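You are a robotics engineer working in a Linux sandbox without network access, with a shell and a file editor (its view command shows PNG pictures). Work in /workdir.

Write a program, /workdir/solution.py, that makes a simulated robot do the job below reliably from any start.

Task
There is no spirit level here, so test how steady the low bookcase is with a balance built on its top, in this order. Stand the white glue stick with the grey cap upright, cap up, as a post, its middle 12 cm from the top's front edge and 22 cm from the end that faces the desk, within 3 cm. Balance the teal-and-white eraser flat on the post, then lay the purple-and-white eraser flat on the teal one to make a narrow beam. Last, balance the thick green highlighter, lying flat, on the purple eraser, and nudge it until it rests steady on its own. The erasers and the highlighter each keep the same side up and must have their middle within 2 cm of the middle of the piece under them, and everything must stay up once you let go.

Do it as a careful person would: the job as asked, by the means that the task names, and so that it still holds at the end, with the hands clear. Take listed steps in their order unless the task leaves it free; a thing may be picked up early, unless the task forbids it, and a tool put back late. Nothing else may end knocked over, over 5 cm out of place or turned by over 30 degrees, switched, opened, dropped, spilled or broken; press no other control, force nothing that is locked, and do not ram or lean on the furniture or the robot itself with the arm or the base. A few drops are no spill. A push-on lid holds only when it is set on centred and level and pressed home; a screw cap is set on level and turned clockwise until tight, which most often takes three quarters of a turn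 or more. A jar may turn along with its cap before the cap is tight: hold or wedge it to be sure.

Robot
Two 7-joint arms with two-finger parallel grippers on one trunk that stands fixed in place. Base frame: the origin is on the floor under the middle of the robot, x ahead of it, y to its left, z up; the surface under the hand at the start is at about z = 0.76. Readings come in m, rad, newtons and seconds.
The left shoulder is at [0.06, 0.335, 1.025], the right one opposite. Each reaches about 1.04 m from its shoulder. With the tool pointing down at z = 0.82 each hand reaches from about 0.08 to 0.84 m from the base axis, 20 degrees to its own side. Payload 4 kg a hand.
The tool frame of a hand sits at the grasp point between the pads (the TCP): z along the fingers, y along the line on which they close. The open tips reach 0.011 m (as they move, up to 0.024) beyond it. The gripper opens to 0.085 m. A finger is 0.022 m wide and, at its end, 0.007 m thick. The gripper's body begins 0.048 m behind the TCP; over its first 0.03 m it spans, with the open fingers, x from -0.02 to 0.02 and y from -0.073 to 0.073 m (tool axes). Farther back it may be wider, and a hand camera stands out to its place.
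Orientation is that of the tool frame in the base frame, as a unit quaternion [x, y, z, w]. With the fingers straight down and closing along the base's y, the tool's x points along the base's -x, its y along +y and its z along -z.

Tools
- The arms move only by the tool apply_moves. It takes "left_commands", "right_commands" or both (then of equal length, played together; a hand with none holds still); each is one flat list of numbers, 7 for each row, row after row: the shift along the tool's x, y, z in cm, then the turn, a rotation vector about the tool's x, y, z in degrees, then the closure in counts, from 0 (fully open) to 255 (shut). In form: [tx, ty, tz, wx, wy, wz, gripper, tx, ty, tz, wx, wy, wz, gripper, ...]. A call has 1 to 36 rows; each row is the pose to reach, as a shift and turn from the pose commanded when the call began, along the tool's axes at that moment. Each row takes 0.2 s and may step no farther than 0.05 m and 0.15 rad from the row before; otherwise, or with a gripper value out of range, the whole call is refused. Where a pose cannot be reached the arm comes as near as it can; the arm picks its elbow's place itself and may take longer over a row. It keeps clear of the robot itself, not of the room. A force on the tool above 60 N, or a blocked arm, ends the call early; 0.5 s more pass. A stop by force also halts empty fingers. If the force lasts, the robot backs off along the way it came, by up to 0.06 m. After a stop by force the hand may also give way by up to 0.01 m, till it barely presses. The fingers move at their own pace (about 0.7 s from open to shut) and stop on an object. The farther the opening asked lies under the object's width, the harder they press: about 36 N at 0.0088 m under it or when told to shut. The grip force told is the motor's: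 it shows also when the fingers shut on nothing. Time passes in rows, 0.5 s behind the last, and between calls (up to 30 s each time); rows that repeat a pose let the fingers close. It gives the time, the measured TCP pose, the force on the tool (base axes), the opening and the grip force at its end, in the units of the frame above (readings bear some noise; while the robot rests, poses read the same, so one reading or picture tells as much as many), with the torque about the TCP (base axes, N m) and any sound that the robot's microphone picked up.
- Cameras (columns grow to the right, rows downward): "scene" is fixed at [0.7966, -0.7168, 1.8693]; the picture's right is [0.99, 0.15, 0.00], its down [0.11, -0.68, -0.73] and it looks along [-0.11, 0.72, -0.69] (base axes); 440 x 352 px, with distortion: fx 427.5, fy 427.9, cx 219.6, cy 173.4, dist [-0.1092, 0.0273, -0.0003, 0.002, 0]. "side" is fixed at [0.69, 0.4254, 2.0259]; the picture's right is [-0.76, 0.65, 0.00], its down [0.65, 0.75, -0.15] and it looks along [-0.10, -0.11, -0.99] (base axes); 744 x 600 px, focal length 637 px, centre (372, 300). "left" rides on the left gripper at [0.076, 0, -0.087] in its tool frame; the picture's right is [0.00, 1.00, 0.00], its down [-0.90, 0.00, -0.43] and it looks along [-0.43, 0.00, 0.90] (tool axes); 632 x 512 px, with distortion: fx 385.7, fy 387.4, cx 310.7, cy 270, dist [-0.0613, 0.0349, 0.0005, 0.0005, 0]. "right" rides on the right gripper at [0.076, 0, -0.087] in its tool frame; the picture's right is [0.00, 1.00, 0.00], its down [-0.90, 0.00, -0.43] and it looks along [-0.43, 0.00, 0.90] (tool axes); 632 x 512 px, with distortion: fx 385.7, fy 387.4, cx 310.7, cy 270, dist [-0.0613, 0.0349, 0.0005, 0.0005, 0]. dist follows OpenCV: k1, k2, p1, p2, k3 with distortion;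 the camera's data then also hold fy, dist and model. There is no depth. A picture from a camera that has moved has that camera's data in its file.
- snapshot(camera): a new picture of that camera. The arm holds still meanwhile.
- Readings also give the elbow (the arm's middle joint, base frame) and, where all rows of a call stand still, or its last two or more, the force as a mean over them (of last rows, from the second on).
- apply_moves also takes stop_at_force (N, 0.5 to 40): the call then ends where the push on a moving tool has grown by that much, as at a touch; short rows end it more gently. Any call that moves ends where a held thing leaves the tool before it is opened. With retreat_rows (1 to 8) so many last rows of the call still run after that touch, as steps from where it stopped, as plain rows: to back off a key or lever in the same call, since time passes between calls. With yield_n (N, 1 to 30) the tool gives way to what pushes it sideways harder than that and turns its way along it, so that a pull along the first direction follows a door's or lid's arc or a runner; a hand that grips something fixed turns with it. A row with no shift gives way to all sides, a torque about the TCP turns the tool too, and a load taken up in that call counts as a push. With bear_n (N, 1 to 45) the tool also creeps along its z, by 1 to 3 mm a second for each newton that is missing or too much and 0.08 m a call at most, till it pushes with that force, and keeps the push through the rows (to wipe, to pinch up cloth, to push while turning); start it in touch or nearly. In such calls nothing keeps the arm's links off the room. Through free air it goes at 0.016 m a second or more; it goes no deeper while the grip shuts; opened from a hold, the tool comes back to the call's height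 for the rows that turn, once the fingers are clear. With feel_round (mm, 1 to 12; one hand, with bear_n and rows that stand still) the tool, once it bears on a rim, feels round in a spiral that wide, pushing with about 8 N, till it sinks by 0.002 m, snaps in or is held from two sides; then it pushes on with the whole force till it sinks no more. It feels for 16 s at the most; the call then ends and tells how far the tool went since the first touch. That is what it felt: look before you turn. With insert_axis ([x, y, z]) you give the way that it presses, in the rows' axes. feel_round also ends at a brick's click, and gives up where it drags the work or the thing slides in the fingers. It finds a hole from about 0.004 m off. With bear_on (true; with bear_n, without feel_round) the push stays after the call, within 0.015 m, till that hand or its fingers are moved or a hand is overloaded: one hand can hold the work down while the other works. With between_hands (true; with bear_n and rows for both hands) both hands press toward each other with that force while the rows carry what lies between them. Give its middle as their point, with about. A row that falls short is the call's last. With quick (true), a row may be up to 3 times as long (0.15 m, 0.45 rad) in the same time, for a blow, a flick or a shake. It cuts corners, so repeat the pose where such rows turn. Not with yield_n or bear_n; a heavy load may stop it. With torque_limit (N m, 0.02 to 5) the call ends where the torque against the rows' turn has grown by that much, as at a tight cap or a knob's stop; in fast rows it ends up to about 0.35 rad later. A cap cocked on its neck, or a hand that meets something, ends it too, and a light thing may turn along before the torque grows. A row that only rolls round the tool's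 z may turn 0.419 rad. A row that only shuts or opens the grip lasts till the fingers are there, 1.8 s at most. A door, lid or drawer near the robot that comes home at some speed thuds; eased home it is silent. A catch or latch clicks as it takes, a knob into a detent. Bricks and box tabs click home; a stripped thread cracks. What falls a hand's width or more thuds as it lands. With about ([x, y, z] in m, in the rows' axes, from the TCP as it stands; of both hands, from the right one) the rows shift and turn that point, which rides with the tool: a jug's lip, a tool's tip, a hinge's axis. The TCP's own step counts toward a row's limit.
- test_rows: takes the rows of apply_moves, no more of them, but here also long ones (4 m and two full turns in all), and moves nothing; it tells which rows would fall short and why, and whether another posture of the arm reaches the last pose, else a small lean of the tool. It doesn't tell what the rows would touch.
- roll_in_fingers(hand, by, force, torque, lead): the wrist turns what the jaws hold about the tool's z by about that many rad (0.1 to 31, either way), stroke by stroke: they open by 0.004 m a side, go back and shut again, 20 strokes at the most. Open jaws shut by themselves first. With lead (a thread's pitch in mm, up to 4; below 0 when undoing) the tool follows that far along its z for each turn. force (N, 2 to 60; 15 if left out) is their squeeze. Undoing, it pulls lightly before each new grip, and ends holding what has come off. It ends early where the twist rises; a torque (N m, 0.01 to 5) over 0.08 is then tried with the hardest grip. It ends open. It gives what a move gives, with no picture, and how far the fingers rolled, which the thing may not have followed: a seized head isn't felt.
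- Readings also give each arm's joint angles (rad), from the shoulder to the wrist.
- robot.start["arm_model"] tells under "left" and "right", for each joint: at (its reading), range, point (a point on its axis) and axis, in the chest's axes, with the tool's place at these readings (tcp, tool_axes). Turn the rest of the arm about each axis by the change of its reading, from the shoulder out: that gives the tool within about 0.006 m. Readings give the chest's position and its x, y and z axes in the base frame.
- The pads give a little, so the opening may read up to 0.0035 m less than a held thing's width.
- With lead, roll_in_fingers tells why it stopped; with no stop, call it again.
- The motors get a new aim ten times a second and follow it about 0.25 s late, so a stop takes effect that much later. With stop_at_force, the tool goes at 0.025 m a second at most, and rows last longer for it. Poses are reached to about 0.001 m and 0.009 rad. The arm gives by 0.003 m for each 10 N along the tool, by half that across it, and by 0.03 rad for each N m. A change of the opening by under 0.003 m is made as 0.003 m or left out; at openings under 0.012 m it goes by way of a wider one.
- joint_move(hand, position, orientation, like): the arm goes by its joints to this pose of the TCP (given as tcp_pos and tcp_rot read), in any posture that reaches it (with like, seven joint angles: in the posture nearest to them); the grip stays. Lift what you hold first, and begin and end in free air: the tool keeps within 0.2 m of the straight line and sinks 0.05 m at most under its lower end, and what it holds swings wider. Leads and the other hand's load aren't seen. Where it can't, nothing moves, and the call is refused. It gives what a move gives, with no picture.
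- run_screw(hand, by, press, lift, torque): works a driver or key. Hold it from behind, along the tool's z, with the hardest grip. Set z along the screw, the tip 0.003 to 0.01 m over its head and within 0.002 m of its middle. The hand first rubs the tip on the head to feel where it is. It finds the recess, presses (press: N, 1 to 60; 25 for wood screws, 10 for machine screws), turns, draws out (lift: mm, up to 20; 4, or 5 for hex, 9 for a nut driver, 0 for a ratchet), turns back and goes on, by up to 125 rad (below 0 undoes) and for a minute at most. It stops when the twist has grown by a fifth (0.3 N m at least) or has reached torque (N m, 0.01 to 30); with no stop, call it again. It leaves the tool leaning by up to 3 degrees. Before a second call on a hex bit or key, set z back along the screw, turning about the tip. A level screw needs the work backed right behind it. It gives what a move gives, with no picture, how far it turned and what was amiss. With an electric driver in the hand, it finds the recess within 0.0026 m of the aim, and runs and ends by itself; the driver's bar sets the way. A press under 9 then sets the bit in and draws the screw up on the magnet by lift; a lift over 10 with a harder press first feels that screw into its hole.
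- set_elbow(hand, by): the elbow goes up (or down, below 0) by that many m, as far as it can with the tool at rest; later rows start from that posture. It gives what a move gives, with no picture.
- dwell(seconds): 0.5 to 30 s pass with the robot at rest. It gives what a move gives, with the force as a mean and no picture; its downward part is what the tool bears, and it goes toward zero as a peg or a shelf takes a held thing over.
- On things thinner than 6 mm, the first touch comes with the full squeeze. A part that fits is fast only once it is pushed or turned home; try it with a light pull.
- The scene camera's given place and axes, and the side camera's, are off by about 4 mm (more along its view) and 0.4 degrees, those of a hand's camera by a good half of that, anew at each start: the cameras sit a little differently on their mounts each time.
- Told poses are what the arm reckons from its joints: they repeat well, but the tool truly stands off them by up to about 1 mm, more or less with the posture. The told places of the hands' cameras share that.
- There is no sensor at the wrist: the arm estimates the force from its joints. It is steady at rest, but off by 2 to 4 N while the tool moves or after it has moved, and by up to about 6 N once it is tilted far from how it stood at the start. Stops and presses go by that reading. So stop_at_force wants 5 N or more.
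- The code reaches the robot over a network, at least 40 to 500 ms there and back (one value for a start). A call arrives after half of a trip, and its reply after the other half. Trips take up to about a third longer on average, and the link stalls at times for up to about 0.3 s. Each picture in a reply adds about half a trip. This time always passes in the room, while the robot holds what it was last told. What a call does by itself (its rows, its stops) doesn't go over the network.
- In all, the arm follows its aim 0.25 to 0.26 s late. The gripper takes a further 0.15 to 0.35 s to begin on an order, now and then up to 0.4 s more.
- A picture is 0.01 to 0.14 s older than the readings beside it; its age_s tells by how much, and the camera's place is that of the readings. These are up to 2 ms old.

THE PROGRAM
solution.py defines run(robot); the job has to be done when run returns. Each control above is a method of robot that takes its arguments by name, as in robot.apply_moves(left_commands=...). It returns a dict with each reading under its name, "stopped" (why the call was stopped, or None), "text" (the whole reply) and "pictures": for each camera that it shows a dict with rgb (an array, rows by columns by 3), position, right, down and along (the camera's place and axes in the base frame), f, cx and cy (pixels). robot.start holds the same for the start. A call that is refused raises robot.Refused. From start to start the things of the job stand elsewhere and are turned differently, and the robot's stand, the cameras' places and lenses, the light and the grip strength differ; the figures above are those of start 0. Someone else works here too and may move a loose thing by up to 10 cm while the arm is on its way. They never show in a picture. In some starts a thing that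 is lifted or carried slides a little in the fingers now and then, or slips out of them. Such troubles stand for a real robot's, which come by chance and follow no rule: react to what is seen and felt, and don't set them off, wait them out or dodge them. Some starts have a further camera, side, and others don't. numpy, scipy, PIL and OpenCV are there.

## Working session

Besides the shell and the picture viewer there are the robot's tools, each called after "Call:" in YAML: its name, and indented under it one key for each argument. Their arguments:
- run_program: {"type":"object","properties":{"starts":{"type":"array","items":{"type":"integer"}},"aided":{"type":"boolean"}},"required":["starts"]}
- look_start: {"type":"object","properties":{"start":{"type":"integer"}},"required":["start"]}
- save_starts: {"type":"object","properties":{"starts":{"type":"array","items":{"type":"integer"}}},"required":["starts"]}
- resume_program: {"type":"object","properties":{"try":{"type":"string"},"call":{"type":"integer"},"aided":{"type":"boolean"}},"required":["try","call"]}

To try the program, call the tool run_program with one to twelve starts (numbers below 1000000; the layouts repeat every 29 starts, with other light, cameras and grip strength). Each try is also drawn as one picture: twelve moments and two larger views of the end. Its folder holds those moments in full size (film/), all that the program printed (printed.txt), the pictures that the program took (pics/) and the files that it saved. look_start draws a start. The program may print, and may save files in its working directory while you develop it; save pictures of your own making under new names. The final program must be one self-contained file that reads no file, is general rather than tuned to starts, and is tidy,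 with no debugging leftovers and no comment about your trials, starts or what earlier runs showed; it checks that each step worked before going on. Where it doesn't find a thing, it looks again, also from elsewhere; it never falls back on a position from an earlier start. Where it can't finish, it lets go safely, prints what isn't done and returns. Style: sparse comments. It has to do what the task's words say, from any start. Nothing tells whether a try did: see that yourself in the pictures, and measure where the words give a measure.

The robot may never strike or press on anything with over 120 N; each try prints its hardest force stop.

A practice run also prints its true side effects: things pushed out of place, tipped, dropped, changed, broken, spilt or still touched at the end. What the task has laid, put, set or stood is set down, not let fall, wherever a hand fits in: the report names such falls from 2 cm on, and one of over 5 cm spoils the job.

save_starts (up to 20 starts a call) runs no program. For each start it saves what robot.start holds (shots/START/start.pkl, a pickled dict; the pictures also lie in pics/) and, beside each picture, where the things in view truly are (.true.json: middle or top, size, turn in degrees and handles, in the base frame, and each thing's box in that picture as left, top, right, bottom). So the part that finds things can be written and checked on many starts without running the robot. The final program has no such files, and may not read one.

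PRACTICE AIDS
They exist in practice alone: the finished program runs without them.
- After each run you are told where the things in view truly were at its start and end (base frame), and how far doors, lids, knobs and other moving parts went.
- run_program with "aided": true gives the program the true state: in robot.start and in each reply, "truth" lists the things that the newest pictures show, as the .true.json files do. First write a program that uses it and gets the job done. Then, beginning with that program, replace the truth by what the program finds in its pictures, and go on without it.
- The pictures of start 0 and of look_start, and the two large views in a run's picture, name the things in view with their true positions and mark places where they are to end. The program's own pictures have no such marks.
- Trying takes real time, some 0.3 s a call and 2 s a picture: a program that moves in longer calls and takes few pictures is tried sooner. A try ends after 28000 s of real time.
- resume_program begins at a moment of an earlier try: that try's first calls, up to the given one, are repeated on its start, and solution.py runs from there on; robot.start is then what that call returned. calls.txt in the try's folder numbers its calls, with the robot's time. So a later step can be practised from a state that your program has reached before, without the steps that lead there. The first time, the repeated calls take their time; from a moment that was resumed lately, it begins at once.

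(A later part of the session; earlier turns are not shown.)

```bash
cd /workdir && sed -n 800,1190p core.py
```

```text
    def hiding(self, view, pieces):
        return view.without([self.where[piece](piece.corners) for piece in pieces if piece in self.where])

    def lies_on(self, upper, lower):
        above, below = self.where[upper], self.where[lower]
        return below.pos[2] < upper.bottom(above) < lower.summit(below) + 0.03 and apart(above.pos, below.pos) < 0.035

    def under(self, piece):
        return [other for other in self.where if self.lies_on(piece, other)]

    def over(self, piece):
        """The pieces that rest on this one, uppermost first."""
        above = [other for other in self.where if self.lies_on(other, piece)]
        return sorted(above, key=lambda other: -self.where[other].pos[2])

    def locate(self, piece, views):
        """Searches for a piece on the top and then on each of the other pieces; tells whether it was found."""
        self.where.pop(piece, None)
        pose = search(piece, [self.hiding(view, ORDER[:self.built]) for view in views], self.top, self.top.z)
        for other, below in self.where.items():
            if not pose and not self.over(other):
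                pose = search(piece, views, self.top, other.summit(below))
                pose = pose if pose and apart(pose.pos, below.pos) < 0.03 else None
        if pose:
            self.where[piece] = pose
        return bool(pose)

    def refresh(self, view):
        """Follows the loose pieces in a new view; a piece that is plainly gone is forgotten."""
        for piece in self.loose():
            known = self.where.get(piece)
            if not known:
                self.locate(piece, [view])
                continue
            higher = [other for other, pose in self.where.items() if pose.pos[2] > known.pos[2] + 0.01]
            clear = self.hiding(view, higher)
            in_view = piece.share_in(clear, known)
            pose, support = piece.fit_resting([clear], known) if in_view > 0.5 else (known, 0)
            if support > (0.8 if piece is GLUE else 0.6):
                self.where[piece] = piece.by_lettering([clear], pose) if in_view > 0.7 else known
            elif not self.locate(piece, [view]) and (in_view < 0.75 or support > 0.4):
                self.where[piece] = known

    def stack(self):
        """The pieces that are stacked in their order at the site, whether well or not."""
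        post = self.where.get(GLUE)
        if not post or not on_end(post.rot) or apart(post.pos, self.site()) > 0.04:
            return []
        pairs = itertools.takewhile(lambda p: p[1] in self.where and self.lies_on(p[1], p[0]), zip(ORDER, ORDER[1:]))
        return [GLUE] + [upper for _, upper in pairs]

    def offset(self, piece):
        """How far a piece's middle lies from where it belongs."""
        level = ORDER.index(piece)
        return apart(self.where[piece].pos, self.where[ORDER[level - 1]].pos if level else self.site())

    def review(self, views):
        """Checks the stack against these views and counts as built only the pieces that are as they should be."""
        stack, confirmed = self.stack(), False
        self.built = len(stack)
        for level, piece in reversed(list(enumerate(stack))):
            clear = [self.hiding(view, stack[level + 1:]) for view in views]
            pose, support = piece.fit_resting(clear, self.where[piece])
            if support > 0.5:
                moved = apart(pose.pos, self.where[piece].pos) > 0.0015
                self.where[piece] = piece.by_lettering(clear, pose) if moved and not confirmed else pose
                confirmed = True
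            elif not confirmed:
                del self.where[piece]
                self.built = level
        for view in views:
            self.refresh(view)
        good = list(itertools.takewhile(lambda piece: piece.is_right_way_up(self.where[piece].rot, 15)
                                        and self.offset(piece) < (0.026 if piece is GLUE else 0.014), self.stack()))
        if good and len(self.stack()) < len(ORDER) and apart(self.where[good[-1]].pos, self.where[GLUE].pos) > 0.005:
            good.pop()
        self.built = len(good)

    def in_the_way(self, piece):
        """The pieces that have to go before this one can be put in its place."""
        on_site = [other for other, pose in self.where.items() if other is not piece and not self.over(other)
                   and apart(pose(other.skin), self.site()).min() < 0.035 and other in self.loose()]
        return self.over(piece)[:1] or [other for other in on_site if piece is GLUE or self.under(other)]

    def blockers(self, piece):
        """The uppermost of the fewest pieces whose removal lets the hand get at this one."""
        middle = self.where[piece].pos
        others = sorted(set(self.where) - {piece, *self.under(piece)},
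                        key=lambda other: (other not in self.loose(), apart(self.where[other].pos, middle)))
        for group in [[other] for other in others if not self.over(other)] + [self.stack(), others]:
            if self.without(set(group) - {piece}).best_grasp(piece, False):
                return [other for other in group if other is not piece and not self.over(other)]
        return []

    # Keeping clear

    def obstacles(self, but=()):
        skins = [pose(piece.skin) for piece, pose in self.where.items() if piece not in but]
        return np.vstack([self.top.fixtures, *skins])

    def strain(self, tool, gap, points, load=None):
        """A cost for being near things or near the arm's limits; infinite where the pose won't do."""
        cost = arm_strain(tool)
        if cost == np.inf:
            return cost
        corners = hand_corners(tool, gap)
        heights = np.where(self.top.holds(corners, -0.03), corners[..., 2] - self.top.z, 1).min(1)
        boxes, local = hand_boxes(gap), tool.inverse()(points)
        local[:, 1] = np.abs(local[:, 1])
        local = local[(local[:, 1] < 0.1) & (np.abs(local[:, 0]) < 0.13) & (local[:, 2] < 0.05)]
        room = min(box_distance(local[:, None], boxes[:, 0], boxes[:, 1]).min(initial=1),
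                   self.top.depth - self.top.measure(corners)[0].max(), heights[2:].min())
        if load:
            half = load.piece.size / 2
            room = min(room, box_distance((tool * load.held).inverse()(points), -half, half).min())
        return np.inf if room < 0.002 or heights.min() < 0.001 else cost + 60 * max(0, 0.018 - room)

    def way_strain(self, poses, gap, points, load=None):
        worst = 0
        between = (pose for first, second in zip(poses, poses[1:]) for pose in first.way_to(second, 0.015, 0.15)[:-1])
        for pose in itertools.chain(poses[1:], between):
            worst = max(worst, self.strain(pose, gap, points, load))
            if worst == np.inf:
                break
        return worst

    def raised(self, pose):
        return pose.at_height(max(pose.pos[2], self.top.z + TRAVEL_HEIGHT))

    def shaft(self, tool, gap, points, summit):
        """The best way to the travel height, with its cost: straight up past the summit, then up or slanting back."""
        if self.strain(tool, gap, points) == np.inf:
            return np.inf, None
        knee = tool.at_height(max(tool.pos[2], summit + 0.04))
        ways = [(2 * back, [tool, knee, self.raised(knee).shifted(-back * heading(outward_at(tool.pos)))])
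                for back in (0, 0.06, 0.14)]
        return cheapest(ways, lambda way: self.way_strain(way, gap, points))

    def access(self, piece, tool, gap):
        """The shaft from a pose of the hand at this piece."""
        return self.shaft(tool, gap, self.obstacles([piece, *self.under(piece)]), piece.summit(self.where[piece]))

    def exposure(self, spot):
        """A cost for holding a load where a fall would take it off the top."""
        return 12 * max(0, 0.09 - min(self.top.measure(spot)))

    def route(self, start, end, gap, load=None):
        """The cheapest way up, across and on to the end, with its cost.

        Midway it may bow out to the front and hold the hand steeper, and a half roll may go either way round."""
        points, angles, options = self.obstacles(), tool_angles(start.rot), []
        swing, lean, short = tool_angles(end.rot) - angles
        short = wrapped(short)
        rolls = [short] if abs(short) < 1.5 else [short, short - 2 * np.pi * np.sign(short)]
        shares = np.linspace(0, 1, 2 * len(rolls) + 1)
        arch = np.sin(np.pi * shares)
        for roll, dip in itertools.product(rolls, (0, 0.25)):
            steps = angles + np.outer(shares, [swing, lean, roll]) - np.outer(arch, [0, dip, 0])
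            rots = [tool_axes(*step) for step in steps]
            lowest = self.top.z + (CARRY_HEIGHT + max(map(load.hang, rots)) if load else TRAVEL_HEIGHT)
            heights = {max(lowest, start.pos[2]), *(lowest + np.array([0, 0.015, 0.04, 0.08, 0.11, 0.14]))}
            for z, bow in itertools.product(heights, (0, 0.02, 0.04, 0.07)):
                line = start.pos + np.outer(shares, end.pos - start.pos) - np.outer(arch, bow * self.top.axes[0])
                middle = line[len(line) // 2]
                cost = 2 * dip + 5 * bow + 2 * (abs(z - start.pos[2]) + abs(z - end.pos[2]))
                if load:
                    cost += (z - lowest) * (3 + 40 * apart(start.pos, end.pos)) + self.exposure(middle)
                if not load or self.top.holds(middle, 0.035):
                    options.append((cost, [start, *(Pose([*p[:2], z], rot) for p, rot in zip(line, rots)), end]))
        return cheapest(options, lambda way: self.way_strain(
            way[1:] if way[1].pos[2] > start.pos[2] else way, gap, points, load))

    # Choosing grasps and places

    def free_spots(self, piece, near):
        """The handiest free spots of the top, each with a cost. They leave the site and a hemmed-in piece clear."""
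        points = self.obstacles([piece])
        spots = lattice(self.top.at(0.06, 0.07), *0.035 * self.top.axes, (3, 12)).reshape(-1, 3)
        if piece is not GLUE:
            spots = spots[apart(spots, self.site()) > 0.11]
        if self.hemmed_in is not piece and self.hemmed_in in self.where:
            spots = spots[apart(spots, self.where[self.hemmed_in].pos) > 0.15]
        costs = [2 * apart(spot, near) + 20 * max(0, 0.13 - apart(points, spot).min()) + 8 * apart(spot, SHOULDER)
                 + self.exposure(spot) / 2 + self.variety * self.chance.random() for spot in spots]
        return [(costs[n] - min(costs), spots[n]) for n in np.argsort(costs)[:10]]

    def seats(self, piece, rot):
        """The poses in which a piece of this attitude goes onto the balance, each with a cost."""
        if piece is GLUE:
            shifts = [np.zeros(3)] + [0.015 * heading(a) for a in rad(np.arange(0, 360, 45))]
            return [(40 * norm(shift), piece.resting(Pose(self.site() + shift, turn(yaw * UP) @ rot), self.top.z))
                    for shift in shifts for yaw in rad(np.arange(0, 360, 15))]
        post, below = self.where[GLUE].pos, ORDER[self.built - 1]
        if below is GLUE:
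            # A beam at 45 degrees to the arm lets the hand come along it and, from the highlighter's side, across it.
            side = self.where[HIGHLIGHTER].pos - post if HIGHLIGHTER in self.where else -self.top.axes[1]
            beam = outward_at(post) + np.pi / 4 * np.sign(wrapped(bearing(side) - outward_at(post)))
            yaws = [(quarter % 2, beam + quarter * np.pi / 2) for quarter in range(4)]
        else:
            beam = bearing(self.where[below].rot[:, 0]) + (np.pi / 2 if piece is HIGHLIGHTER else 0)
            yaws = [(0, beam), (0, beam + np.pi)]
        z = below.summit(self.where[below])
        return [(cost, piece.resting(Pose(post, turn((yaw - bearing(rot[:, 0])) * UP) @ rot), z)) for cost, yaw in yaws]

    def places(self, grasp, spots):
        """Yields (cost, pose) for the grasped piece, best first: on the given spots, or else on the balance."""
        piece, options = grasp.piece, []
        for quarter in (0, 1, -1) if spots or piece is GLUE else (0,):
            rot = piece.levelled(turn([0, quarter * np.pi / 2, 0]) @ tool_axes(0, grasp.tilt) @ grasp.held.rot)
            if spots and (piece is GLUE or not on_end(rot)):
                poses = [(cost, piece.resting(Pose(spot, turn(yaw * UP) @ rot), self.top.z))
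                         for cost, spot in spots for yaw in rad(np.arange(0, 360, 15))]
                options += [(cost + abs(quarter) + detour(piece, pose), pose) for cost, pose in poses]
            elif not spots and piece.is_right_way_up(rot, 12):
                options += self.seats(piece, rot)
        points = self.obstacles([piece] if spots else [piece, *ORDER[:self.built]])

        def awkwardness(pose):
            tool = pose * grasp.held.inverse()
            cost = self.strain(tool, grasp.width, points, grasp)
            if cost < np.inf:
                cost += 0.3 * abs(wrapped(bearing(tool.rot[:, 2]) - outward_at(tool.pos)))
                cost += self.shaft(tool, grasp.width + 0.012, points, piece.summit(pose))[0]
            return cost / 2

        return ranked(options, awkwardness)

    def best_grasp(self, piece, to_balance):
        pose = self.where[piece]
        spots = None if to_balance else self.free_spots(piece, pose.pos)

        def difficulty(grasp):
            tool = pose * grasp.tool
            cost = self.access(piece, tool, grasp.opening)[0]
            if cost < np.inf and grasp.skew:
                cost += self.strain(tool, grasp.width, self.obstacles([piece]), grasp)
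            return cost if cost == np.inf else cost + next(self.places(grasp, spots), (np.inf,))[0]

        options = [(cost + self.variety * self.chance.random(), grasp) for cost, grasp in grasps(piece, pose)]
        for _, grasp in itertools.islice(ranked(options, difficulty), 10):
            if self.without([piece]).way_for(grasp, pose * grasp.tool, to_balance):
                return grasp
        return None

    def best_stroke(self, piece, strokes):
        """A pose of the shut fingers just over a lying piece, from which they have room for one of the strokes."""
        pose, points, options = self.where[piece], self.obstacles([piece]), []
        for stroke, back, tilt in itertools.product(strokes, (0, np.pi), rad([40, 50, 30])):
            rot = tool_axes(bearing(pose.rot[:, 0]) + back, tilt)
            tips = Pose(pose.pos - stroke / 4, rot).at_height(piece.summit(pose) + 0.004)
            tool = tips.shifted(-rot @ lowest_edge(0))
            options.append((abs(tilt - rad(40)), Grasp(piece, pose, tool, 0, stroke=stroke)))
        return cheapest(options, lambda grasp: self.access(piece, pose * grasp.tool, 0)[0]
                        + self.strain((pose * grasp.tool).shifted(grasp.stroke), 0, points))[1]

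    def rolling_strokes(self, piece):
        """The finger travel that rolls the lettering to the top, or as far that way as the fingertips are wide."""
        pose = self.where[piece]
        if piece.is_right_way_up(pose.rot, 9) or self.under(piece):
            return []
        roll = np.arctan2(pose.rot[2, 1], pose.rot[2, 2]) % (2 * np.pi)
        roll -= 2 * np.pi * (roll > rad(255))
        stroke = np.cross(UP, pose.rot[:, 0]) * ROLL_TRAVEL * piece.size[2] * np.clip(roll, -1.2, 1.2)
        return [stroke] if self.can_slide(piece, 0.7 * stroke) else []

    def dragging_strokes(self, piece):
        """The finger travels that draw a lying piece out lengthwise to where it can be taken."""
        pose, strokes = self.where[piece], []
        if on_end(pose.rot) or self.under(piece) or self.over(piece):
            return []
        for length in (-0.04, 0.04, -0.07, 0.07):
            stroke = length * heading(bearing(pose.rot[:, 1]) - np.pi / 2)
            then = self.without([piece])
            then.where[piece] = pose.shifted(stroke)
            if self.can_slide(piece, stroke) and then.best_grasp(piece, False):
                strokes.append(stroke)
        return strokes

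    def can_slide(self, piece, shift):
        """Whether a lying piece stays well on the top and no more than grazes other things."""
        pose, core = self.where[piece], piece.size / 2 - 0.001
        points = pose.inverse()(self.obstacles([piece]) - np.linspace(0, shift, 8)[1:, None])
        return (box_distance(points, -core, core).min() > 0 and self.top.holds(pose.pos + shift, 0.03)
                and self.top.measure(pose(piece.skin) + shift)[0].max() < self.top.depth)

    def way_for(self, load, start, to_balance):
        """A goal for the load and the tool's way to near it: over it on the top, or level with it beside the post."""
        spots = None if to_balance else self.free_spots(load.piece, start.pos)
        plans = []
        for cost, goal in itertools.islice(self.places(load, spots), 30):
            over = (goal * load.held.inverse()).shifted(CARRY_HEIGHT * UP)
            stops = self.waiting_places(load, start, over) if to_balance and self.built else [(0, over)]
            for more, stop in itertools.islice(stops, 4):
                length, way = self.route(start, stop, load.width, load)
                if way:
                    plans.append((cost + more + length, goal, way))
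            if len(plans) >= 4:
                break
        return min(plans, key=lambda plan: plan[0])[1:] if plans else None

    def waiting_places(self, load, start, over):
        """Yields (cost, pose) beside the post where the load can rise clear of everything, best first."""
        points, others = self.obstacles(), self.obstacles(ORDER[:self.built])
        stops = [over.shifted(distance * heading(a)) for a in rad(np.arange(0, 360, 20)) for distance in (0.08, 0.105)]
        options = [(2 * apart(stop.pos, start.pos) + 3 * apart(stop.pos, over.pos) + self.exposure(stop.pos)
                    + 15 * max(0, 0.06 - apart(others, stop.pos).min()), stop) for stop in stops]
        low = self.top.z + CARRY_HEIGHT + load.hang(over.rot)
        return ranked(options, lambda stop: self.way_strain(
            [stop.at_height(low), stop, over], load.width, points, load))


# Motion

class Arm:
    def __init__(self, robot, side):
        self.robot, self.side = robot, side
        self.read(robot.start)
        self.aim, self.opening = self.tool, self.gap

    def read(self, reply):
        pos, rot, self.gap, self.squeeze, self.force, self.joints = (
            np.array(reply[f"{self.side}_{name}"]) for name in
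            ("tcp_pos", "tcp_rot", "finger_gap", "grasp_force", "ft_force", "joint angles"))
        self.tool = Pose(pos, Rot.from_quat(rot).as_matrix())
        return reply

    def play(self, rows, **options):
        """Plays up to 36 rows of (pose, opening); tells whether they ran to their end."""
        commands = []
        for pose, opening in rows:
            step = self.aim.inverse() * pose
            commands += [*100 * step.pos, *Rot.from_matrix(step.rot).as_rotvec(degrees=True),
                         np.clip(255 * (1 - opening / FULL_GAP), 0, 255)]
        reply = self.read(self.robot.apply_moves(**{f"{self.side}_commands": list(map(float, commands))}, **options))
        goal, self.opening = rows[-1]
        arrived = not reply["stopped"] and self.tool.is_near(goal, 0.012, 0.06)
        self.aim = goal if arrived else self.tool
        return arrived

    def move(self, *goals, step=0.03, swing=0.12, guard=None):
        """Goes straight from goal to goal; tells whether it got to the last."""
        way = [pose for first, second in zip((self.aim, *goals), goals) for pose in first.way_to(second, step, swing)]
        options = {"stop_at_force": guard} if guard else {}
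        for first in range(0, len(way), 36):
            if not self.play([(pose, self.opening) for pose in way[first:first + 36]], **options):
                return False
        if norm(self.tool.pos - self.aim.pos) > 0.002:
            self.aim = Pose(self.tool.pos, self.aim.rot)
        return True

    def go(self, *goals, **options):
        if not self.move(*goals, **options):
            raise Trouble("the hand did not get where it was sent")

    def jaws(self, opening, rows):
        self.play([(self.aim, gap) for gap in np.linspace(self.opening, min(opening, FULL_GAP), rows + 1)[1:]])

    def wait(self, seconds):
        self.read(self.robot.dwell(seconds=seconds))

    def lowest(self):
        return hand_corners(self.tool, self.gap)[0, :, 2].min()

    def is_wound_up(self):
        return (np.abs(self.joints[[2, 4, 6]]) > (1.0, 2.4, 2.8)).any() or self.joints[5] < 0

    def unfold(self, goal):
        """Takes up the plain elbow-up posture that the plans count on."""
        self.read(self.robot.joint_move(hand=self.side, position=goal.pos.tolist(), like=[0, 0, 0, 1.6, 0, 0.7, 0],
                                        orientation=Rot.from_matrix(goal.rot).as_quat().tolist()))
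        self.aim = goal

    def lower_to_touch(self, depth):
        """Sinks in millimetre steps till the tool stalls against a rising force; tells whether it did."""
        heights, forces = [self.tool.pos[2]], [self.force[2]]
        for _ in range(round(depth / 0.001)):
            if not self.play([(self.aim.shifted(-0.001 * UP), self.opening)]):
                return False
            heights.append(self.tool.pos[2])
            forces.append(self.force[2])
            stalled = len(heights) > 2 and heights[-3] - heights[-1] < 0.0006 and forces[-1] - forces[-3] > 1
            if stalled or len(heights) > 2 and forces[-1] - min(forces) > 6:
                return self.play([(self.aim.at_height(max(self.aim.pos[2], heights[-1] - 0.0005)), self.opening)])
        return False


HOME = Pose([0.48, 0.28, 1.24], tool_axes(0, rad(45)))


class Builder:
    def __init__(self, robot):
```

```bash
cd /workdir && sed -n 1190,1565p core.py
```

```text
    def __init__(self, robot):
        self.robot, self.arm = robot, Arm(robot, "left")
        self.camera = self.scene = self.load = None
        self.top_felt = False

    # Looking

    def look(self):
        view = View(self.robot.snapshot(camera="left")["pictures"]["left"], self.arm.tool, self.arm.gap)
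        return self.camera.prepare(view) if self.camera else view

    def survey(self):
        """Finds the top and the pieces from high above, widening the round of looks where needed."""
        idle = Arm(self.robot, "right")
        idle.move(Pose([0.30, -0.22, 1.22], idle.aim.rot))
        self.arm.opening = FULL_GAP
        self.arm.unfold(HOME)
        rounds = [[(0.50, 0.25, 1.30, 0, 48), (0.58, 0.38, 1.20, -12, 45),
                   (0.62, 0.20, 1.26, 0, 38), (0.58, 0.05, 1.20, 12, 45)],
                  [(0.50, -0.05, 1.32, -10, 42), (0.45, 0.20, 1.20, 0, 58), (0.50, 0.50, 1.32, 5, 42)]]
        views = []
        for stations in rounds:
            for x, y, z, azimuth, tilt in stations:
                self.arm.go(Pose([x, y, z], tool_axes(rad(azimuth), rad(tilt))))
                views.append(self.look())
            try:
                self.camera = Camera(views)
                self.scene = Scene(Top([self.camera.prepare(view) for view in views]))
                break
            except Trouble:
                if stations is rounds[-1]:
                    raise
        for piece in ORDER:
            self.scene.locate(piece, views)

    def find_missing(self):
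        """Looks along the top, from in front and then from either side, till all loose pieces are found."""
        scene, top, views = self.scene, self.scene.top, []
        rounds = ((-0.08, 0.28, 0, 45), (0.03, 0.22, -20, 38), (-0.03, 0.22, 30, 45))
        for (x, height, azimuth, tilt), y in itertools.product(rounds, np.arange(0, top.length, 0.15)):
            if not scene.missing():
                return
            station = Pose(top.at(x, (FROM_END + y) % top.length, height),
                           tool_axes(bearing(top.axes[0]) + rad(azimuth), rad(tilt)))
            if scene.strain(station, FULL_GAP, scene.obstacles()) < np.inf:
                self.travel(station, FULL_GAP)
                views = [self.look()] + views[:1]
                for piece in scene.missing():
                    if not scene.locate(piece, views[:1]):
                        scene.locate(piece, views)

    def inspect(self):
        """Looks at the balance from above and from in front."""
        site, views = self.scene.site(), []
        for back, tilt in ((0.04, 40), (0.15, 45)):
            station = Pose(site - back * heading(outward_at(site)), tool_axes(outward_at(site), rad(tilt)))
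            self.travel(self.scene.raised(station), FULL_GAP)
            views.append(self.look())
        self.scene.review(views)

    # Taking

    def rise(self):
        scene, arm = self.scene, self.arm
        if arm.aim.pos[2] > scene.raised(arm.aim).pos[2] - 0.003:
            return
        near = [piece for piece, pose in scene.where.items() if apart(pose(piece.skin), arm.aim.pos).min() < 0.03]
        summit = max([scene.top.z, *(piece.summit(scene.where[piece]) for piece in near)])
        _, way = scene.shaft(arm.aim, arm.opening, scene.obstacles(near), summit)
        _, knee, high = way or (None, arm.aim.shifted(0.04 * UP), scene.raised(arm.aim))
        arm.move(knee, step=0.01)
        arm.move(high, step=0.02)
        if arm.aim.pos[2] < max(summit + 0.04, scene.top.z + 0.14):
            raise Trouble("the hand could not rise")

    def travel(self, goal, opening):
        """Takes the empty hand up and over to a high pose; a wound-up arm is unfolded in free air first."""
        self.rise()
        self.arm.opening = opening
        _, way = self.scene.route(self.arm.aim, goal, opening)
        if way and not self.arm.is_wound_up() and self.arm.move(*way[1:]):
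            return
        self.arm.move(Pose(HOME.pos, self.arm.aim.rot))
        if apart(self.arm.tool.pos, HOME.pos) > 0.06:
            raise Trouble("the hand could not draw back")
        self.arm.unfold(HOME)
        _, way = self.scene.route(HOME, goal, opening)
        if not way:
            raise Trouble("the hand has no free way")
        self.arm.go(*way[1:])

    def approach(self, piece, choose):
        """Comes down to the grasp that `choose` gives, looking at each stage; starts over if the piece has moved.

        Returns the grasp, or None if there is none."""
        scene, stage = self.scene, 0
        for _ in range(18):
            if piece not in scene.where:
                raise Trouble(f"the {piece.name} is not where it was")
            pose = scene.where[piece]
            if stage == 0:
                planned, grasp = pose.rot, choose()
                if not grasp:
                    return None
            tool = Pose(pose.pos, aligning(planned[:, 0], pose.rot[:, 0]) @ planned) * grasp.tool
            _, way = scene.access(piece, tool, grasp.opening)
            if not way:
                stage = 0
                continue
            if stage == 0:
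                self.travel(way[2], max(grasp.opening, 0.045))
            elif stage == 1:
                self.arm.opening = grasp.opening
                self.arm.go(way[2], way[1], step=0.02)
            else:
                self.arm.go(tool.at_height(self.arm.aim.pos[2]))
                if not self.arm.move(tool, step=0.006, guard=8):
                    self.rise()
                    stage = 0
            scene.refresh(self.look())
            if piece not in scene.where or not scene.where[piece].is_near(pose, (0.006, 0.005, 0.003)[stage], 0.2):
                stage = 0
            elif stage == 2:
                return grasp
            else:
                stage += 1
        raise Trouble(f"the {piece.name} did not keep still")

    def feel_top(self):
        """Finds the top's true height with the fingertips, which have to close a hair above it."""
        arm, start, seen = self.arm, self.arm.aim, self.scene.top.z
        arm.go(start.shifted(min(0, seen + 0.004 - arm.lowest()) * UP), step=0.004)
        touched, felt = arm.lower_to_touch(0.011), arm.lowest()
        if not touched or abs(felt - seen) > 0.005:
            arm.go(start)
            raise Trouble("the fingers did not find the top")
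        self.scene.set_top_height(felt)
        self.top_felt = True
        arm.go(start.shifted((felt - seen) * UP))

    def grip(self, grasp):
        """Shuts the jaws on the piece and measures how it sits in them."""
        piece, arm = grasp.piece, self.arm
        if not (self.top_felt or on_end(self.scene.where[piece].rot) or self.scene.under(piece)):
            self.feel_top()
        arm.jaws(grasp.width - SQUEEZE, 12 if grasp.skew else 6)
        view = self.look()
        guess = view.tool * grasp.held
        guess = Pose(guess.pos, piece.levelled(guess.rot)).at_height(self.scene.where[piece].pos[2])
        lengthwise = guess.rot[:, 0] * [1, 1, 0]
        pose, support = max((piece.fit_resting([view], guess.shifted(k * lengthwise)) for k in (0, -0.005, 0.005)),
                            key=lambda fit: fit[1])
        if abs(arm.gap - grasp.width) > 0.003 or support < 0.4:
            arm.jaws(grasp.opening, 6)
            raise Trouble(f"the fingers did not get the {piece.name} squarely")
        pose = Pose(pose.pos, guess.rot)
        if piece.is_round:
            pose = piece.by_lettering([view], pose)
        grasp.held = view.tool.inverse() * pose
        grasp.held.pos[1] = 0
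        for _ in range(3):
            pose, support = piece.fit_held(view, pose)
        grasp.seen, grasp.support = view.tool.inverse() * pose, min(support, 0.95)
        self.load = grasp
        del self.scene.where[piece]

    def check_load(self):
        """Checks that the load is still held, and follows any slide by the change in its picture."""
        load, piece = self.load, self.load.piece
        if self.arm.gap < load.width - 0.0035 and self.arm.squeeze < 5:
            self.load = None
            self.arm.wait(1.5)
            raise Trouble(f"the {piece.name} slipped out of the fingers")
        view = self.look()
        before, pads = view.tool * load.seen, view.tool([0, 0, 0.01])
        fits = [piece.fit_held(view, before)]
        if fits[0][1] < 0.8 * load.support:
            drops = np.arange(-0.004, 0.5 * np.ptp(before(piece.skin)[:, 2]), 0.004)
            fits += [piece.fit_held(view, before.shifted(-drop * UP).turned(swing * view.tool.rot[:, 1], pads))
                     for drop in drops for swing in rad(np.arange(-30, 31, 6))]
        changes = [2 * norm(pose.pos - before.pos) + 0.4 * norm(before.turn_to(pose)) for pose, _ in fits]
        pose, support = fits[np.argmax([support - change for (_, support), change in zip(fits, changes)])]
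        if support < 0.35:
            raise Trouble(f"the {piece.name} can't be made out in the fingers")
        if not pose.is_near(before, 0.002, rad(3)):
            seen = view.tool.inverse() * pose
            load.held, load.seen = seen * load.seen.inverse() * load.held, seen
            load.held.pos[1] = 0
        return view

    # Carrying and setting down

    def carry(self, way):
        """Follows a way in short legs, checking the load after each; returns the last view, or None to plan anew."""
        held, view = self.load.held, None
        for leg in [pose for first, second in zip(way, way[1:]) for pose in first.way_to(second, 0.09, 1.0)]:
            goal = leg * held * self.load.held.inverse()
            if view and goal.is_near(self.arm.aim, 0.003, 0.02):
                continue
            arrived = self.arm.move(goal, step=0.012, swing=0.1)
            view = self.check_load()
            if not arrived or not self.load.held.is_near(held, 0.01, rad(6)):
                return None
        return view

    def deliver(self, to_balance):
        for _ in range(4):
            plan = self.scene.way_for(self.load, self.arm.aim, to_balance)
            if not plan:
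                raise Trouble(f"there is no way to carry the {self.load.piece.name}")
            goal, way = plan
            if view := self.carry(way):
                break
        else:
            raise Trouble(f"the {self.load.piece.name} could not be carried")
        if to_balance and self.scene.built:
            self.check_balance(view)
            self.carry([self.arm.aim, (goal * self.load.held.inverse()).shifted(CARRY_HEIGHT * UP)])
        self.set_down(goal)

    def check_balance(self, view):
        """Checks, as far as the load leaves it in view, that the balance is still there to take it."""
        view = view.without([(view.tool * self.load.held)(self.load.piece.corners)])
        upper = ORDER[self.scene.built - 1]
        known = self.scene.where[upper]
        pose, support = upper.fit_resting([view], known)
        if upper.share_in(view, known) > 0.7 and (support < 0.3 or apart(pose.pos, known.pos) > 0.006):
            raise Trouble(f"the {upper.name} is no longer in its place")

    def set_down(self, goal):
        """Lowers the load onto the goal from just over it and lets go, nudging it back till it rests on its own."""
        load, piece = self.load, self.load.piece
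        on_top = piece.bottom(goal) < self.scene.top.z + 0.005
        for _ in range(5):
            for _ in range(4):
                hover = goal.shifted(0.005 * UP)
                self.arm.move(hover * load.held.inverse(), step=0.005, swing=0.05)
                if (self.check_load().tool * load.held).is_near(hover, 0.0025, rad(3)):
                    break
            touched = self.arm.lower_to_touch(0.025 if on_top else 0.013)
            pose = self.check_load().tool * load.held
            if not touched:
                raise Trouble(f"the {piece.name} found nothing to rest on")
            pose = pose.at_height(goal.pos[2])
            if not pose.is_near(goal, 0.006 if on_top else 0.003, rad(5)):
                continue
            pose = Pose(pose.pos, piece.levelled(pose.rot))
            self.arm.jaws(load.width + 0.006, 10)
            drift = np.zeros(3) if on_top else self.watch(piece, pose)
            if norm(drift) < 0.0015:
                self.scene.where[piece] = pose
                return self.let_go()
            goal = goal.shifted(-0.0015 * drift / norm(drift))
            self.arm.jaws(load.width - SQUEEZE, 8)
        raise Trouble(f"the {piece.name} would not rest steady")

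    def watch(self, piece, pose):
        """How far a round piece creeps towards one of the parted fingers."""
        if not piece.is_round:
            return np.zeros(3)
        self.arm.wait(2.5)
        now, support = piece.fit_resting([self.look()], pose)
        sideways = self.arm.aim.rot[:, 1]
        return sideways * ((now.pos - pose.pos) @ sideways) * (support > 0.25)

    def let_go(self):
        piece, width, self.load = self.load.piece, self.load.width, None
        roomy = piece in self.scene.where and self.scene.access(piece, self.arm.aim, width + 0.03)[0] < 1
        self.arm.jaws(width + (0.03 if roomy else 0.012), 4)
        self.rise()

    def put_aside(self):
        self.arm.jaws(self.load.width - SQUEEZE, 4)
        self.check_load()
        self.deliver(False)

    def free_hand(self):
        """Sets down whatever is held, on a free spot or else on what is right below."""
        if self.load:
            self.attempt(self.put_aside)
        if self.load:
            self.arm.lower_to_touch(self.arm.aim.pos[2] - self.scene.top.z)
            self.let_go()

    # The job

    def transfer(self, piece, to_balance):
        """Takes a piece to the balance, or to a handier place and attitude on the top; tells whether there is a way."""
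        grasp = self.approach(piece, lambda: self.scene.best_grasp(piece, to_balance))
        if grasp:
            self.grip(grasp)
            self.scene.built = min(self.scene.built, ORDER.index(piece))
            self.deliver(to_balance)
        return bool(grasp)

    def stroke(self, piece, strokes):
        """Rolls or drags a lying piece under the shut fingertips; tells whether there is a way."""
        grasp = self.approach(piece, lambda: self.scene.best_stroke(piece, strokes(piece)))
        if not grasp:
            return False
        if not self.arm.lower_to_touch(0.009):
            raise Trouble(f"the fingers did not find the {piece.name}")
        self.arm.move(self.arm.aim.shifted(-0.001 * UP))
        self.arm.move(self.arm.aim.shifted(grasp.stroke), step=0.0015)
        self.arm.move(self.arm.aim.shifted(0.03 * UP), step=0.004)
        pose = self.scene.where[piece]
        sideways = grasp.stroke - pose.rot[:, 0] * (pose.rot[:, 0] @ grasp.stroke)
        pose = pose.turned(np.cross(UP, sideways) / (ROLL_TRAVEL * piece.size[2]), pose.pos)
        self.scene.where[piece] = pose.shifted(grasp.stroke - sideways / 2)
        return True

    def advance(self):
        """Puts the next piece on the balance, or makes one move that brings that nearer."""
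        scene, piece = self.scene, ORDER[self.scene.built]
        self.find_missing()
        if piece not in scene.where:
            others = [other for other in scene.loose() if other in scene.where and not scene.over(other)]
            if others:
                self.transfer(scene.chance.choice(others), False)
            raise Trouble(f"the {piece.name} is nowhere to be seen")
        if scene.hemmed_in not in scene.where:
            others = scene.in_the_way(piece)
            if not others and self.transfer(piece, True):
                return
            if not others and piece is HIGHLIGHTER and self.stroke(piece, scene.rolling_strokes):
                return
            scene.hemmed_in = (others or [piece])[0]
        if not scene.over(scene.hemmed_in) and self.transfer(scene.hemmed_in, False):
            scene.hemmed_in = None
        elif not any(self.transfer(other, False) for other in scene.blockers(scene.hemmed_in)):
            piece, scene.hemmed_in = scene.hemmed_in, None
            if not self.stroke(piece, scene.dragging_strokes):
                raise Trouble(f"there is no room to take the {piece.name}")

    def attempt(self, step):
        try:
            step()
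            return True
        except (Trouble, self.robot.Refused, ValueError, LookupError, cv2.error) as trouble:
            print(f"Setback: {trouble}.")
            return False

    def build(self):
        failures = 0
        for _ in range(40):
            failures = 0 if self.attempt(self.advance) else failures + 1
            self.scene.variety = 0.4 * max(0, failures - 1)
            self.attempt(self.free_hand)
            if self.attempt(self.inspect) and self.scene.built == len(ORDER):
                self.arm.wait(3)
                self.attempt(self.inspect)
            if self.scene.built == len(ORDER) or failures == 8:
                return

    def withdraw(self):
        self.free_hand()
        self.travel(HOME, FULL_GAP)

    def report(self):
        for level, piece in enumerate(ORDER):
            if not self.scene or level >= self.scene.built:
                print(f"Not done: the {piece.name} is not in its place.")
            elif level:
                offset = 1000 * self.scene.offset(piece)
                print(f"The {piece.name} lies {offset:.0f} mm off the middle of the piece below.")
            else:
                x, y = 100 * self.scene.top.measure(self.scene.where[piece].pos)
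                print(f"The {piece.name} stands {x:.1f} cm from the front edge and {y:.1f} cm from the desk end.")


def run(robot):
    builder = Builder(robot)
    if builder.attempt(builder.survey):
        builder.attempt(builder.build)
        builder.attempt(builder.withdraw)
    builder.report()
```

```bash
cd /workdir && ls runs | tail -30; ls runs/022_start123 ; cat runs/022_start123/printed.txt; head -80 runs/022_start123/calls.txt | cut -c1-170; ls runs/022_start123/pics | head -60
```

```text
019_start104
019_start105
019_start106
019_start107
019_start108
019_start109
019_start110
019_start111
020_start103
020_start23
020_start56
021_start103
021_start23
022_start112
022_start113
022_start114
022_start115
022_start116
022_start117
022_start118
022_start119
022_start120
022_start121
022_start122
022_start123
023_start120
023_start121
023_start123
024_start121
025_start121
calls.txt
film
film.png
pics
printed.txt
solution.py
Setback: the glue stick can't be made out in the fingers.
Setback: the glue stick can't be made out in the fingers.
Setback: the purple eraser slipped out of the fingers.
The glue stick stands 10.6 cm from the front edge and 22.4 cm from the desk end.
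The teal eraser lies 2 mm off the middle of the piece below.
The purple eraser lies 2 mm off the middle of the piece below.
The highlighter lies 1 mm off the middle of the piece below.
1 2.4 s apply_moves
2 12.4 s joint_move
3 13.7 s apply_moves
4 13.9 s snapshot
5 16.1 s apply_moves
6 16.2 s snapshot
7 18.6 s apply_moves
8 18.7 s snapshot
9 20.7 s apply_moves
10 20.9 s snapshot
11 35.0 s apply_moves
12 35.1 s snapshot
13 36.8 s apply_moves
14 36.9 s snapshot
15 38.4 s apply_moves
16 42.4 s apply_moves
17 42.5 s snapshot
18 45.4 s apply_moves
19 45.6 s snapshot
20 46.9 s apply_moves
21 47.1 s snapshot
22 49.4 s apply_moves
23 49.5 s snapshot
24 51.6 s apply_moves
25 51.8 s snapshot
26 54.1 s apply_moves
27 54.3 s snapshot
28 56.5 s apply_moves
29 56.7 s snapshot
30 59.1 s apply_moves
31 59.3 s snapshot
32 61.5 s apply_moves
33 61.7 s snapshot
34 63.6 s apply_moves
35 63.8 s snapshot
36 65.6 s apply_moves
37 66.4 s apply_moves
38 67.3 s apply_moves
39 68.2 s apply_moves
40 69.1 s apply_moves
41 70.0 s apply_moves
42 70.8 s apply_moves
43 71.7 s apply_moves
44 72.6 s apply_moves
45 73.5 s apply_moves
46 74.4 s apply_moves
47 75.2 s apply_moves
48 76.1 s apply_moves
49 77.0 s apply_moves
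50 77.9 s apply_moves
51 78.8 s apply_moves
52 79.7 s apply_moves
53 80.5 s apply_moves
54 81.4 s apply_moves
55 82.3 s apply_moves
56 83.2 s apply_moves
57 84.1 s apply_moves
58 84.2 s snapshot
59 86.6 s apply_moves
60 86.8 s snapshot
61 88.5 s apply_moves
62 89.4 s apply_moves
63 90.3 s apply_moves
64 93.0 s apply_moves
65 93.9 s apply_moves
66 96.0 s apply_moves
67 96.9 s apply_moves
68 98.1 s apply_moves
69 100.4 s apply_moves
70 100.6 s snapshot
71 102.6 s apply_moves
72 102.7 s snapshot
73 105.6 s apply_moves
74 105.8 s snapshot
75 108.2 s apply_moves
76 108.4 s snapshot
77 109.4 s apply_moves
78 111.2 s apply_moves
79 111.3 s snapshot
80 112.5 s apply_moves
000_left.json
000_left.png
000_right.json
000_right.png
000_scene.json
000_scene.png
000_side.json
000_side.png
005_left.json
005_left.png
007_left.json
007_left.png
010_left.json
010_left.png
012_left.json
012_left.png
015_left.json
015_left.png
017_left.json
017_left.png
021_left.json
021_left.png
023_left.json
023_left.png
025_left.json
025_left.png
028_left.json
028_left.png
030_left.json
030_left.png
032_left.json
032_left.png
035_left.json
035_left.png
037_left.json
037_left.png
040_left.json
040_left.png
042_left.json
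042_left.png
069_left.json
069_left.png
071_left.json
071_left.png
084_left.json
084_left.png
086_left.json
086_left.png
088_left.json
088_left.png
091_left.json
091_left.png
094_left.json
094_left.png
106_left.json
106_left.png
108_left.json
108_left.png
111_left.json
111_left.png
```

```bash
cd /workdir && cat mont.py dbg.py ed.py x1.py exp.py mk.sh
```

```text
import sys,cv2,numpy as np
def mont(files,cols,w,out):
    ims=[]
    for f in files:
        im=cv2.imread(f)
        im=cv2.resize(im,(w,int(w*0.81)),interpolation=cv2.INTER_AREA)
        cv2.putText(im,f.replace('shots/','').replace('pics/','')[-28:],(3,14),0,0.45,(0,255,255),1)
        ims.append(im)
    while len(ims)%cols: ims.append(np.zeros_like(ims[0]))
    cv2.imwrite(out,np.vstack([np.hstack(ims[i:i+cols]) for i in range(0,len(ims),cols)]))
if __name__=='__main__':
    mont(sys.argv[4:],int(sys.argv[2]),int(sys.argv[3]),sys.argv[1])


# ---- development wrapper (not part of the final program) ----
import pickle, time, traceback
_run = run
_KEY = {'glue stick': 'glue', 'teal eraser': 'teal', 'purple eraser': 'purple', 'highlighter': 'hl'}
class _Spy:
    def __init__(self, robot):
        self.robot, self.start, self.Refused = robot, robot.start, robot.Refused
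        self.T = {'teal': dict(centre=[0.73, 0.38, 0.906]), 'purple': dict(centre=[0.74, 0.03, 0.906])}
        self.seen = set(); self.log = []; self.b = None; self.lines = []; self.n = 0; self.clock = 0
        self.hook(robot.start)
    def say(self, *a, loud=False):
        s = '[%d %.0fs] ' % (self.n, self.clock) + ' '.join(str(np.round(x, 4)) if isinstance(x, (np.ndarray, float)) else str(x) for x in a)
        self.lines.append(s)
        if loud: print(s)
    def held(self):
        return _KEY[self.b.load.piece.name] if self.b and self.b.load else None
    def hook(self, r):
        self.clock = r.get('clock', self.clock)
        if 'truth' not in r: return
        T, new = self.T, {}
        er = [t for t in r['truth'] if t['name'] == 'eraser']
        if len(er) == 2: new['teal'], new['purple'] = er
        elif len(er) == 1: new[min(('teal', 'purple'), key=lambda n: norm(np.subtract(T[n]['centre'], er[0]['centre'])))] = er[0]
        for t in r['truth']:
            if t['name'] == 'glue stick': new['glue'] = t
            if t['name'] == 'highlighter': new['hl'] = t
        for n, t in new.items():
            if n != self.held() and n in T and norm(np.subtract(T[n]['centre'], t['centre'])) > 0.003:
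                self.say('MOVED', n, T[n]['centre'], t['centre'], t['yaw'], t['tilt'], 'tcp', self.b.arm.tool.pos if self.b else 0)
            T[n] = t
        self.seen = set(new)
    def __getattr__(self, name):
        f = getattr(self.robot, name)
        def call(**kw):
            r = f(**kw); self.n += 1; self.hook(r)
            if r.get('stopped'): self.say('STOP', r['stopped'][:90], np.array(r.get('left_tcp_pos', 0)), np.array(r.get('left_ft_force', 0)))
            if name == 'joint_move': self.say('UNFOLD')
            if name == 'snapshot':
                st = [f.name for f in traceback.extract_stack() if not f.name.endswith('2')][:-2]
                a = self.b.arm; sc = self.b.scene
                self.log.append(dict(tag='/'.join(st[-2:]), n=self.n, pic=r['pictures']['left'], pos=a.tool.pos, rot=a.tool.rot, gap=a.gap, T=dict(self.T), seen=set(self.seen),
                                     load=self.held(), built=sc.built if sc else 0, where={_KEY[p.name]: (q.pos, q.rot) for p, q in sc.where.items()} if sc else {},
                                     held=self.b.load and (self.b.load.held.pos, self.b.load.held.rot), z=sc and sc.top.z))
            return r
        return call
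def _desc(piece, q):
    return '%s(%.3f %.3f %.3f yaw %.0f up %.0f)' % (_KEY[piece.name], *q.pos, np.degrees(bearing(q.rot[:, 0])), np.degrees(np.arccos(np.clip(piece.upper_side(q.rot)[2], -1, 1))))
def _tdesc(t):
    return '(%.3f %.3f %.3f az %.0f tilt %.0f)' % (*t.pos, np.degrees(bearing(t.rot[:, 2])), np.degrees(np.arccos(-t.rot[2, 2])))
def run(robot, main=None):
    spy = _Spy(robot); aided = 'truth' in robot.start
    def err(piece, pose):
        k = _KEY[piece.name]
        return np.round(1000 * (pose.pos - spy.T[k]['centre']), 1) if aided and k in spy.seen else None
    def wrap(cls, name, after, before=None):
        f = getattr(cls, name)
        def g2(self, *a, **k):
            x = before(self, *a) if before else None
            t = time.process_time()
            try: r = f(self, *a, **k)
            except Trouble as e:
                if not getattr(e, 'said', 0): spy.say('TROUBLE', name, e); e.said = 1
                raise
            spy.cpu = round(time.process_time() - t, 1)
            after(self, r, x, *a)
            return r
        setattr(cls, name, g2)
    wrap(Builder, '__init__', lambda s, r, x, *a: setattr(spy, 'b', s))
    def held(s, v, old):
        L = s.load
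        spy.say('HELD', L.piece.name, 'err', err(L.piece, v.tool * L.held), 'slide', np.round(1000 * (L.held.pos - old.pos), 1), round(np.degrees(norm(old.turn_to(L.held))), 1), 'gap', round(1000 * float(s.arm.gap), 1), 'cpu', spy.cpu)
    wrap(Builder, 'check_load', held, lambda s: s.load.held)
    wrap(Builder, 'grip', lambda s, r, x, g: spy.say('GRIP', _desc(g.piece, s.arm.tool * g.held), 'err', err(g.piece, s.arm.tool * g.held), 'sup', round(g.support, 2), 'gap', round(1000 * float(s.arm.gap), 1), 'J', np.round(s.arm.joints, 1)))
    wrap(Builder, 'feel_top', lambda s, r, x: spy.say('TOP', x, s.scene.top.z), lambda s: s.scene.top.z)
    wrap(Builder, 'watch', lambda s, r, x, p, q: spy.say('WATCH', p.name, r * 1000))
    wrap(Builder, 'let_go', lambda s, r, x: spy.say('LETGO', x, 'J', np.round(s.arm.joints, 1)), lambda s: s.load.piece in s.scene.where and _desc(s.load.piece, s.scene.where[s.load.piece]))
    for name in ('approach', 'deliver', 'set_down', 'travel', 'advance', 'survey', 'inspect', 'stroke'): wrap(Builder, name, lambda *a: 0)
    def loose(s, r, x, v):
        spy.say('LOOSE', *['%s%s' % (_desc(p, s.where[p]), '' if err(p, s.where[p]) is None else err(p, s.where[p])) if p in s.where else 'MISSING ' + p.name for p in s.loose()], 'cpu', spy.cpu)
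    wrap(Scene, 'refresh', loose)
    wrap(Scene, 'review', lambda s, r, x, v: spy.say('REVIEW', s.built, *['%s%s' % (_desc(p, s.where[p]), '' if err(p, s.where[p]) is None else err(p, s.where[p])) for p in s.stack()]))
    wrap(Scene, 'best_grasp', lambda s, g, x, p, b: spy.say('GRASP', p.name, b, g and _tdesc(s.where[p] * g.tool), g and round(np.degrees(g.skew)), g and round(1000 * g.opening), 'cpu', spy.cpu))
    wrap(Scene, 'best_stroke', lambda s, g, x, p, q: spy.say('STROKE', g and _tdesc(s.where[p] * g.tool), g and g.stroke))
    wrap(Scene, 'way_for', lambda s, r, x, L, st, b: s is spy.b.scene and r and spy.say('WAY', _desc(L.piece, r[0]), *[_tdesc(t) for t in r[1][1:]], 'cpu', spy.cpu))
    wrap(Arm, 'lower_to_touch', lambda s, r, z, d: spy.say('TOUCH', r, round(1000 * (z - s.tool.pos[2]), 1), s.force), lambda s, d: s.tool.pos[2])
    wrap(Arm, 'play', lambda s, r, x, rows: r or spy.say('SHORT', _tdesc(s.tool), 'for', _tdesc(rows[-1][0]), 'J', np.round(s.joints, 1)))
    try: (main or _run)(spy)
    finally:
        spy.say('END', 'cpu', round(time.process_time()), loud=True)
        open('dbg.txt', 'w').write('\n'.join(spy.lines) + '\n')
        for l in spy.log:
            l['pic'] = dict(l['pic']); l['pic']['rgb'] = cv2.imencode('.png', l['pic']['rgb'])[1]
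        pickle.dump(spy.log, open('log2.pkl', 'wb'))
class Ed:
    def __init__(self,f='core.py'): self.f=f; self.s=open(f).read()
    def rep(self,a,b,n=1):
        assert self.s.count(a)==n,(a,self.s.count(a))
        self.s=self.s.replace(a,b)
    def fun(self,name,new,indent=4):
        import re
        pad=' '*indent
        m=list(re.finditer(r'^%sdef %s\(.*?(?=^\n+ {0,%d}[^\s]|\Z)'%(pad,name,indent),self.s,re.S|re.M))
        assert len(m)==1,(name,len(m))
        self.s=self.s[:m[0].start()]+new.lstrip('\n')+self.s[m[0].end():]
    def save(self): open(self.f,'w').write(self.s)

def run(robot):
    arm = Arm(robot, "left")
    def show(tag):
        r = robot.snapshot(camera="left")
        print(tag, np.round(1000*arm.gap,1), arm.force, np.round(arm.tool.pos,4), [(t['name'][:4], t['centre'], t['yaw'], t['tilt']) for t in r['truth'] if t['name'] in ('highlighter','eraser','glue stick')])
    show('start')
    arm.opening = 0.012
    for g in (0.0155, 0.019, 0.023):
        arm.jaws(g, 3); show(g)
    for k in range(3):
        arm.wait(1); show('wait')
    arm.jaws(0.045, 8); show('wide')
    for k in range(5):
        arm.wait(2); show('wait')

_dbg_run = run
_G = [[0.818, 0.064], [0.692, 0.308], [0.693, 0.443], [0.89, 0.397], [0.919, 0.293], [0.833, 0.371], [0.956, 0.144], [0.732, 0.28], [0.923, 0.307], [0.94, 0.296], [0.874, 0.364], [0.741, 0.153], [0.771, 0.274], [0.908, 0.094], [0.909, 0.29], [0.855, 0.317], [0.93, 0.258], [0.771, 0.353], [0.944, 0.171], [0.699, 0.148], [0.879, 0.107], [0.906, 0.131], [0.813, 0.294], [0.94, 0.113], [0.912, 0.241], [0.778, 0.402], [0.929, 0.186], [0.889, 0.127], [0.904, 0.113]]
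def upto(b, n):
    for _ in range(8):
        if b.scene.built >= n: return
        b.attempt(b.advance); b.attempt(b.free_hand); b.attempt(b.inspect)
def push(b, deg, z=0.985, length=0.06):
    sc = b.scene; post = sc.where[GLUE].pos; d = heading(rad(deg)); rot = tool_axes(outward_at(post), rad(40))
    tool = Pose([*(post - 0.05 * d)[:2], z] - rot @ lowest_edge(0), rot)
    b.travel(sc.raised(tool), 0); b.arm.move(tool); b.arm.move(tool.shifted((0.02 + length) * d), step=0.006); b.arm.wait(2)
    b.arm.move(sc.raised(b.arm.aim))
def wrong_side(b, piece, times):
    global detour
    old = detour
    for k in range(times):
        detour = lambda p, q: 10 * abs(p.upper_side(q.rot)[2] + k) + 0.2 * old(p, Pose(q.pos, q.rot @ turn([np.pi * (k == 0), 0, 0])))
        if k == 0 and times == 2: detour = lambda p, q: 10 * abs(q.rot[2, 2]) + old(p, q.rolled(np.pi)) * (abs(q.rot[2, 2]) < 0.5)
        b.attempt(lambda: b.transfer(piece, False)); b.attempt(b.free_hand); b.attempt(b.inspect)
    detour = old
def roll(b, angles):
    for a in angles:
        b.attempt(lambda: b.stroke(HIGHLIGHTER, lambda p: [np.cross(UP, b.scene.where[p].rot[:, 0]) * p.size[2] * rad(a)])); b.attempt(b.inspect)
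        b.robot.say('STAGED roll', a, b.robot.T['hl'], _desc(HIGHLIGHTER, b.scene.where[HIGHLIGHTER]))
def drop(b, piece, shift, lift=0.02):
    sc = b.scene; g = b.approach(piece, lambda: sc.best_grasp(piece, True)); b.grip(g)
    goal, way = sc.way_for(g, b.arm.aim, True); b.carry(way)
    if shift is not None: b.carry([b.arm.aim, (goal * g.held.inverse()).shifted(lift * UP), (goal * g.held.inverse()).shifted(lift * UP + np.array([*shift, 0]))])
    b.arm.jaws(g.width + 0.02, 1); b.arm.wait(2); b.load = None
SCEN = {
    0: lambda b: (upto(b, 1), push(b, -90)),
    1: lambda b: (upto(b, 3), push(b, -50, 0.96, 0.02)),
    2: lambda b: (upto(b, 2), push(b, 110, 0.96, 0.02)),
    16: lambda b: (upto(b, 1), push(b, 10)),
    17: lambda b: (upto(b, 1), push(b, 80)),
    20: lambda b: (upto(b, 1), push(b, -45)),
    21: lambda b: (wrong_side(b, ORDER[1], 2)),
    22: lambda b: (upto(b, 2), wrong_side(b, ORDER[2], 1)),
    23: lambda b: (roll(b, [50, 50])),
    24: lambda b: (upto(b, 4), push(b, 30, 0.96, 0.03)),
    26: lambda b: (upto(b, 2), drop(b, ORDER[2], (0.05, 0.03))),
    27: lambda b: (upto(b, 3), drop(b, HIGHLIGHTER, (0.01, -0.02))),
    28: lambda b: (upto(b, 1), drop(b, ORDER[1], (0.015, 0.0))),
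}
def main(spy):
    g = [t for t in spy.start['truth'] if t['name'] == 'glue stick']
    b = Builder(spy); b.survey()
    k = int(np.argmin(norm(np.array(_G) - b.scene.where[GLUE].pos[:2], axis=1)))
    if k not in (23,): return b.attempt(b.build), b.attempt(b.withdraw), b.report()
    b.attempt(lambda: SCEN[k](b))
    spy.say('STAGED', k, loud=True)
    b.attempt(b.inspect)
    spy.say('STATE', *[(n, t['centre'], t['yaw'], t['tilt']) for n, t in spy.T.items() if 'yaw' in t])
    b.attempt(b.build); b.attempt(b.withdraw); b.report()
def run(robot): _dbg_run(robot, main)
#!/bin/sh
cat core.py dbg.py > solution.py && python -c "import solution"
```

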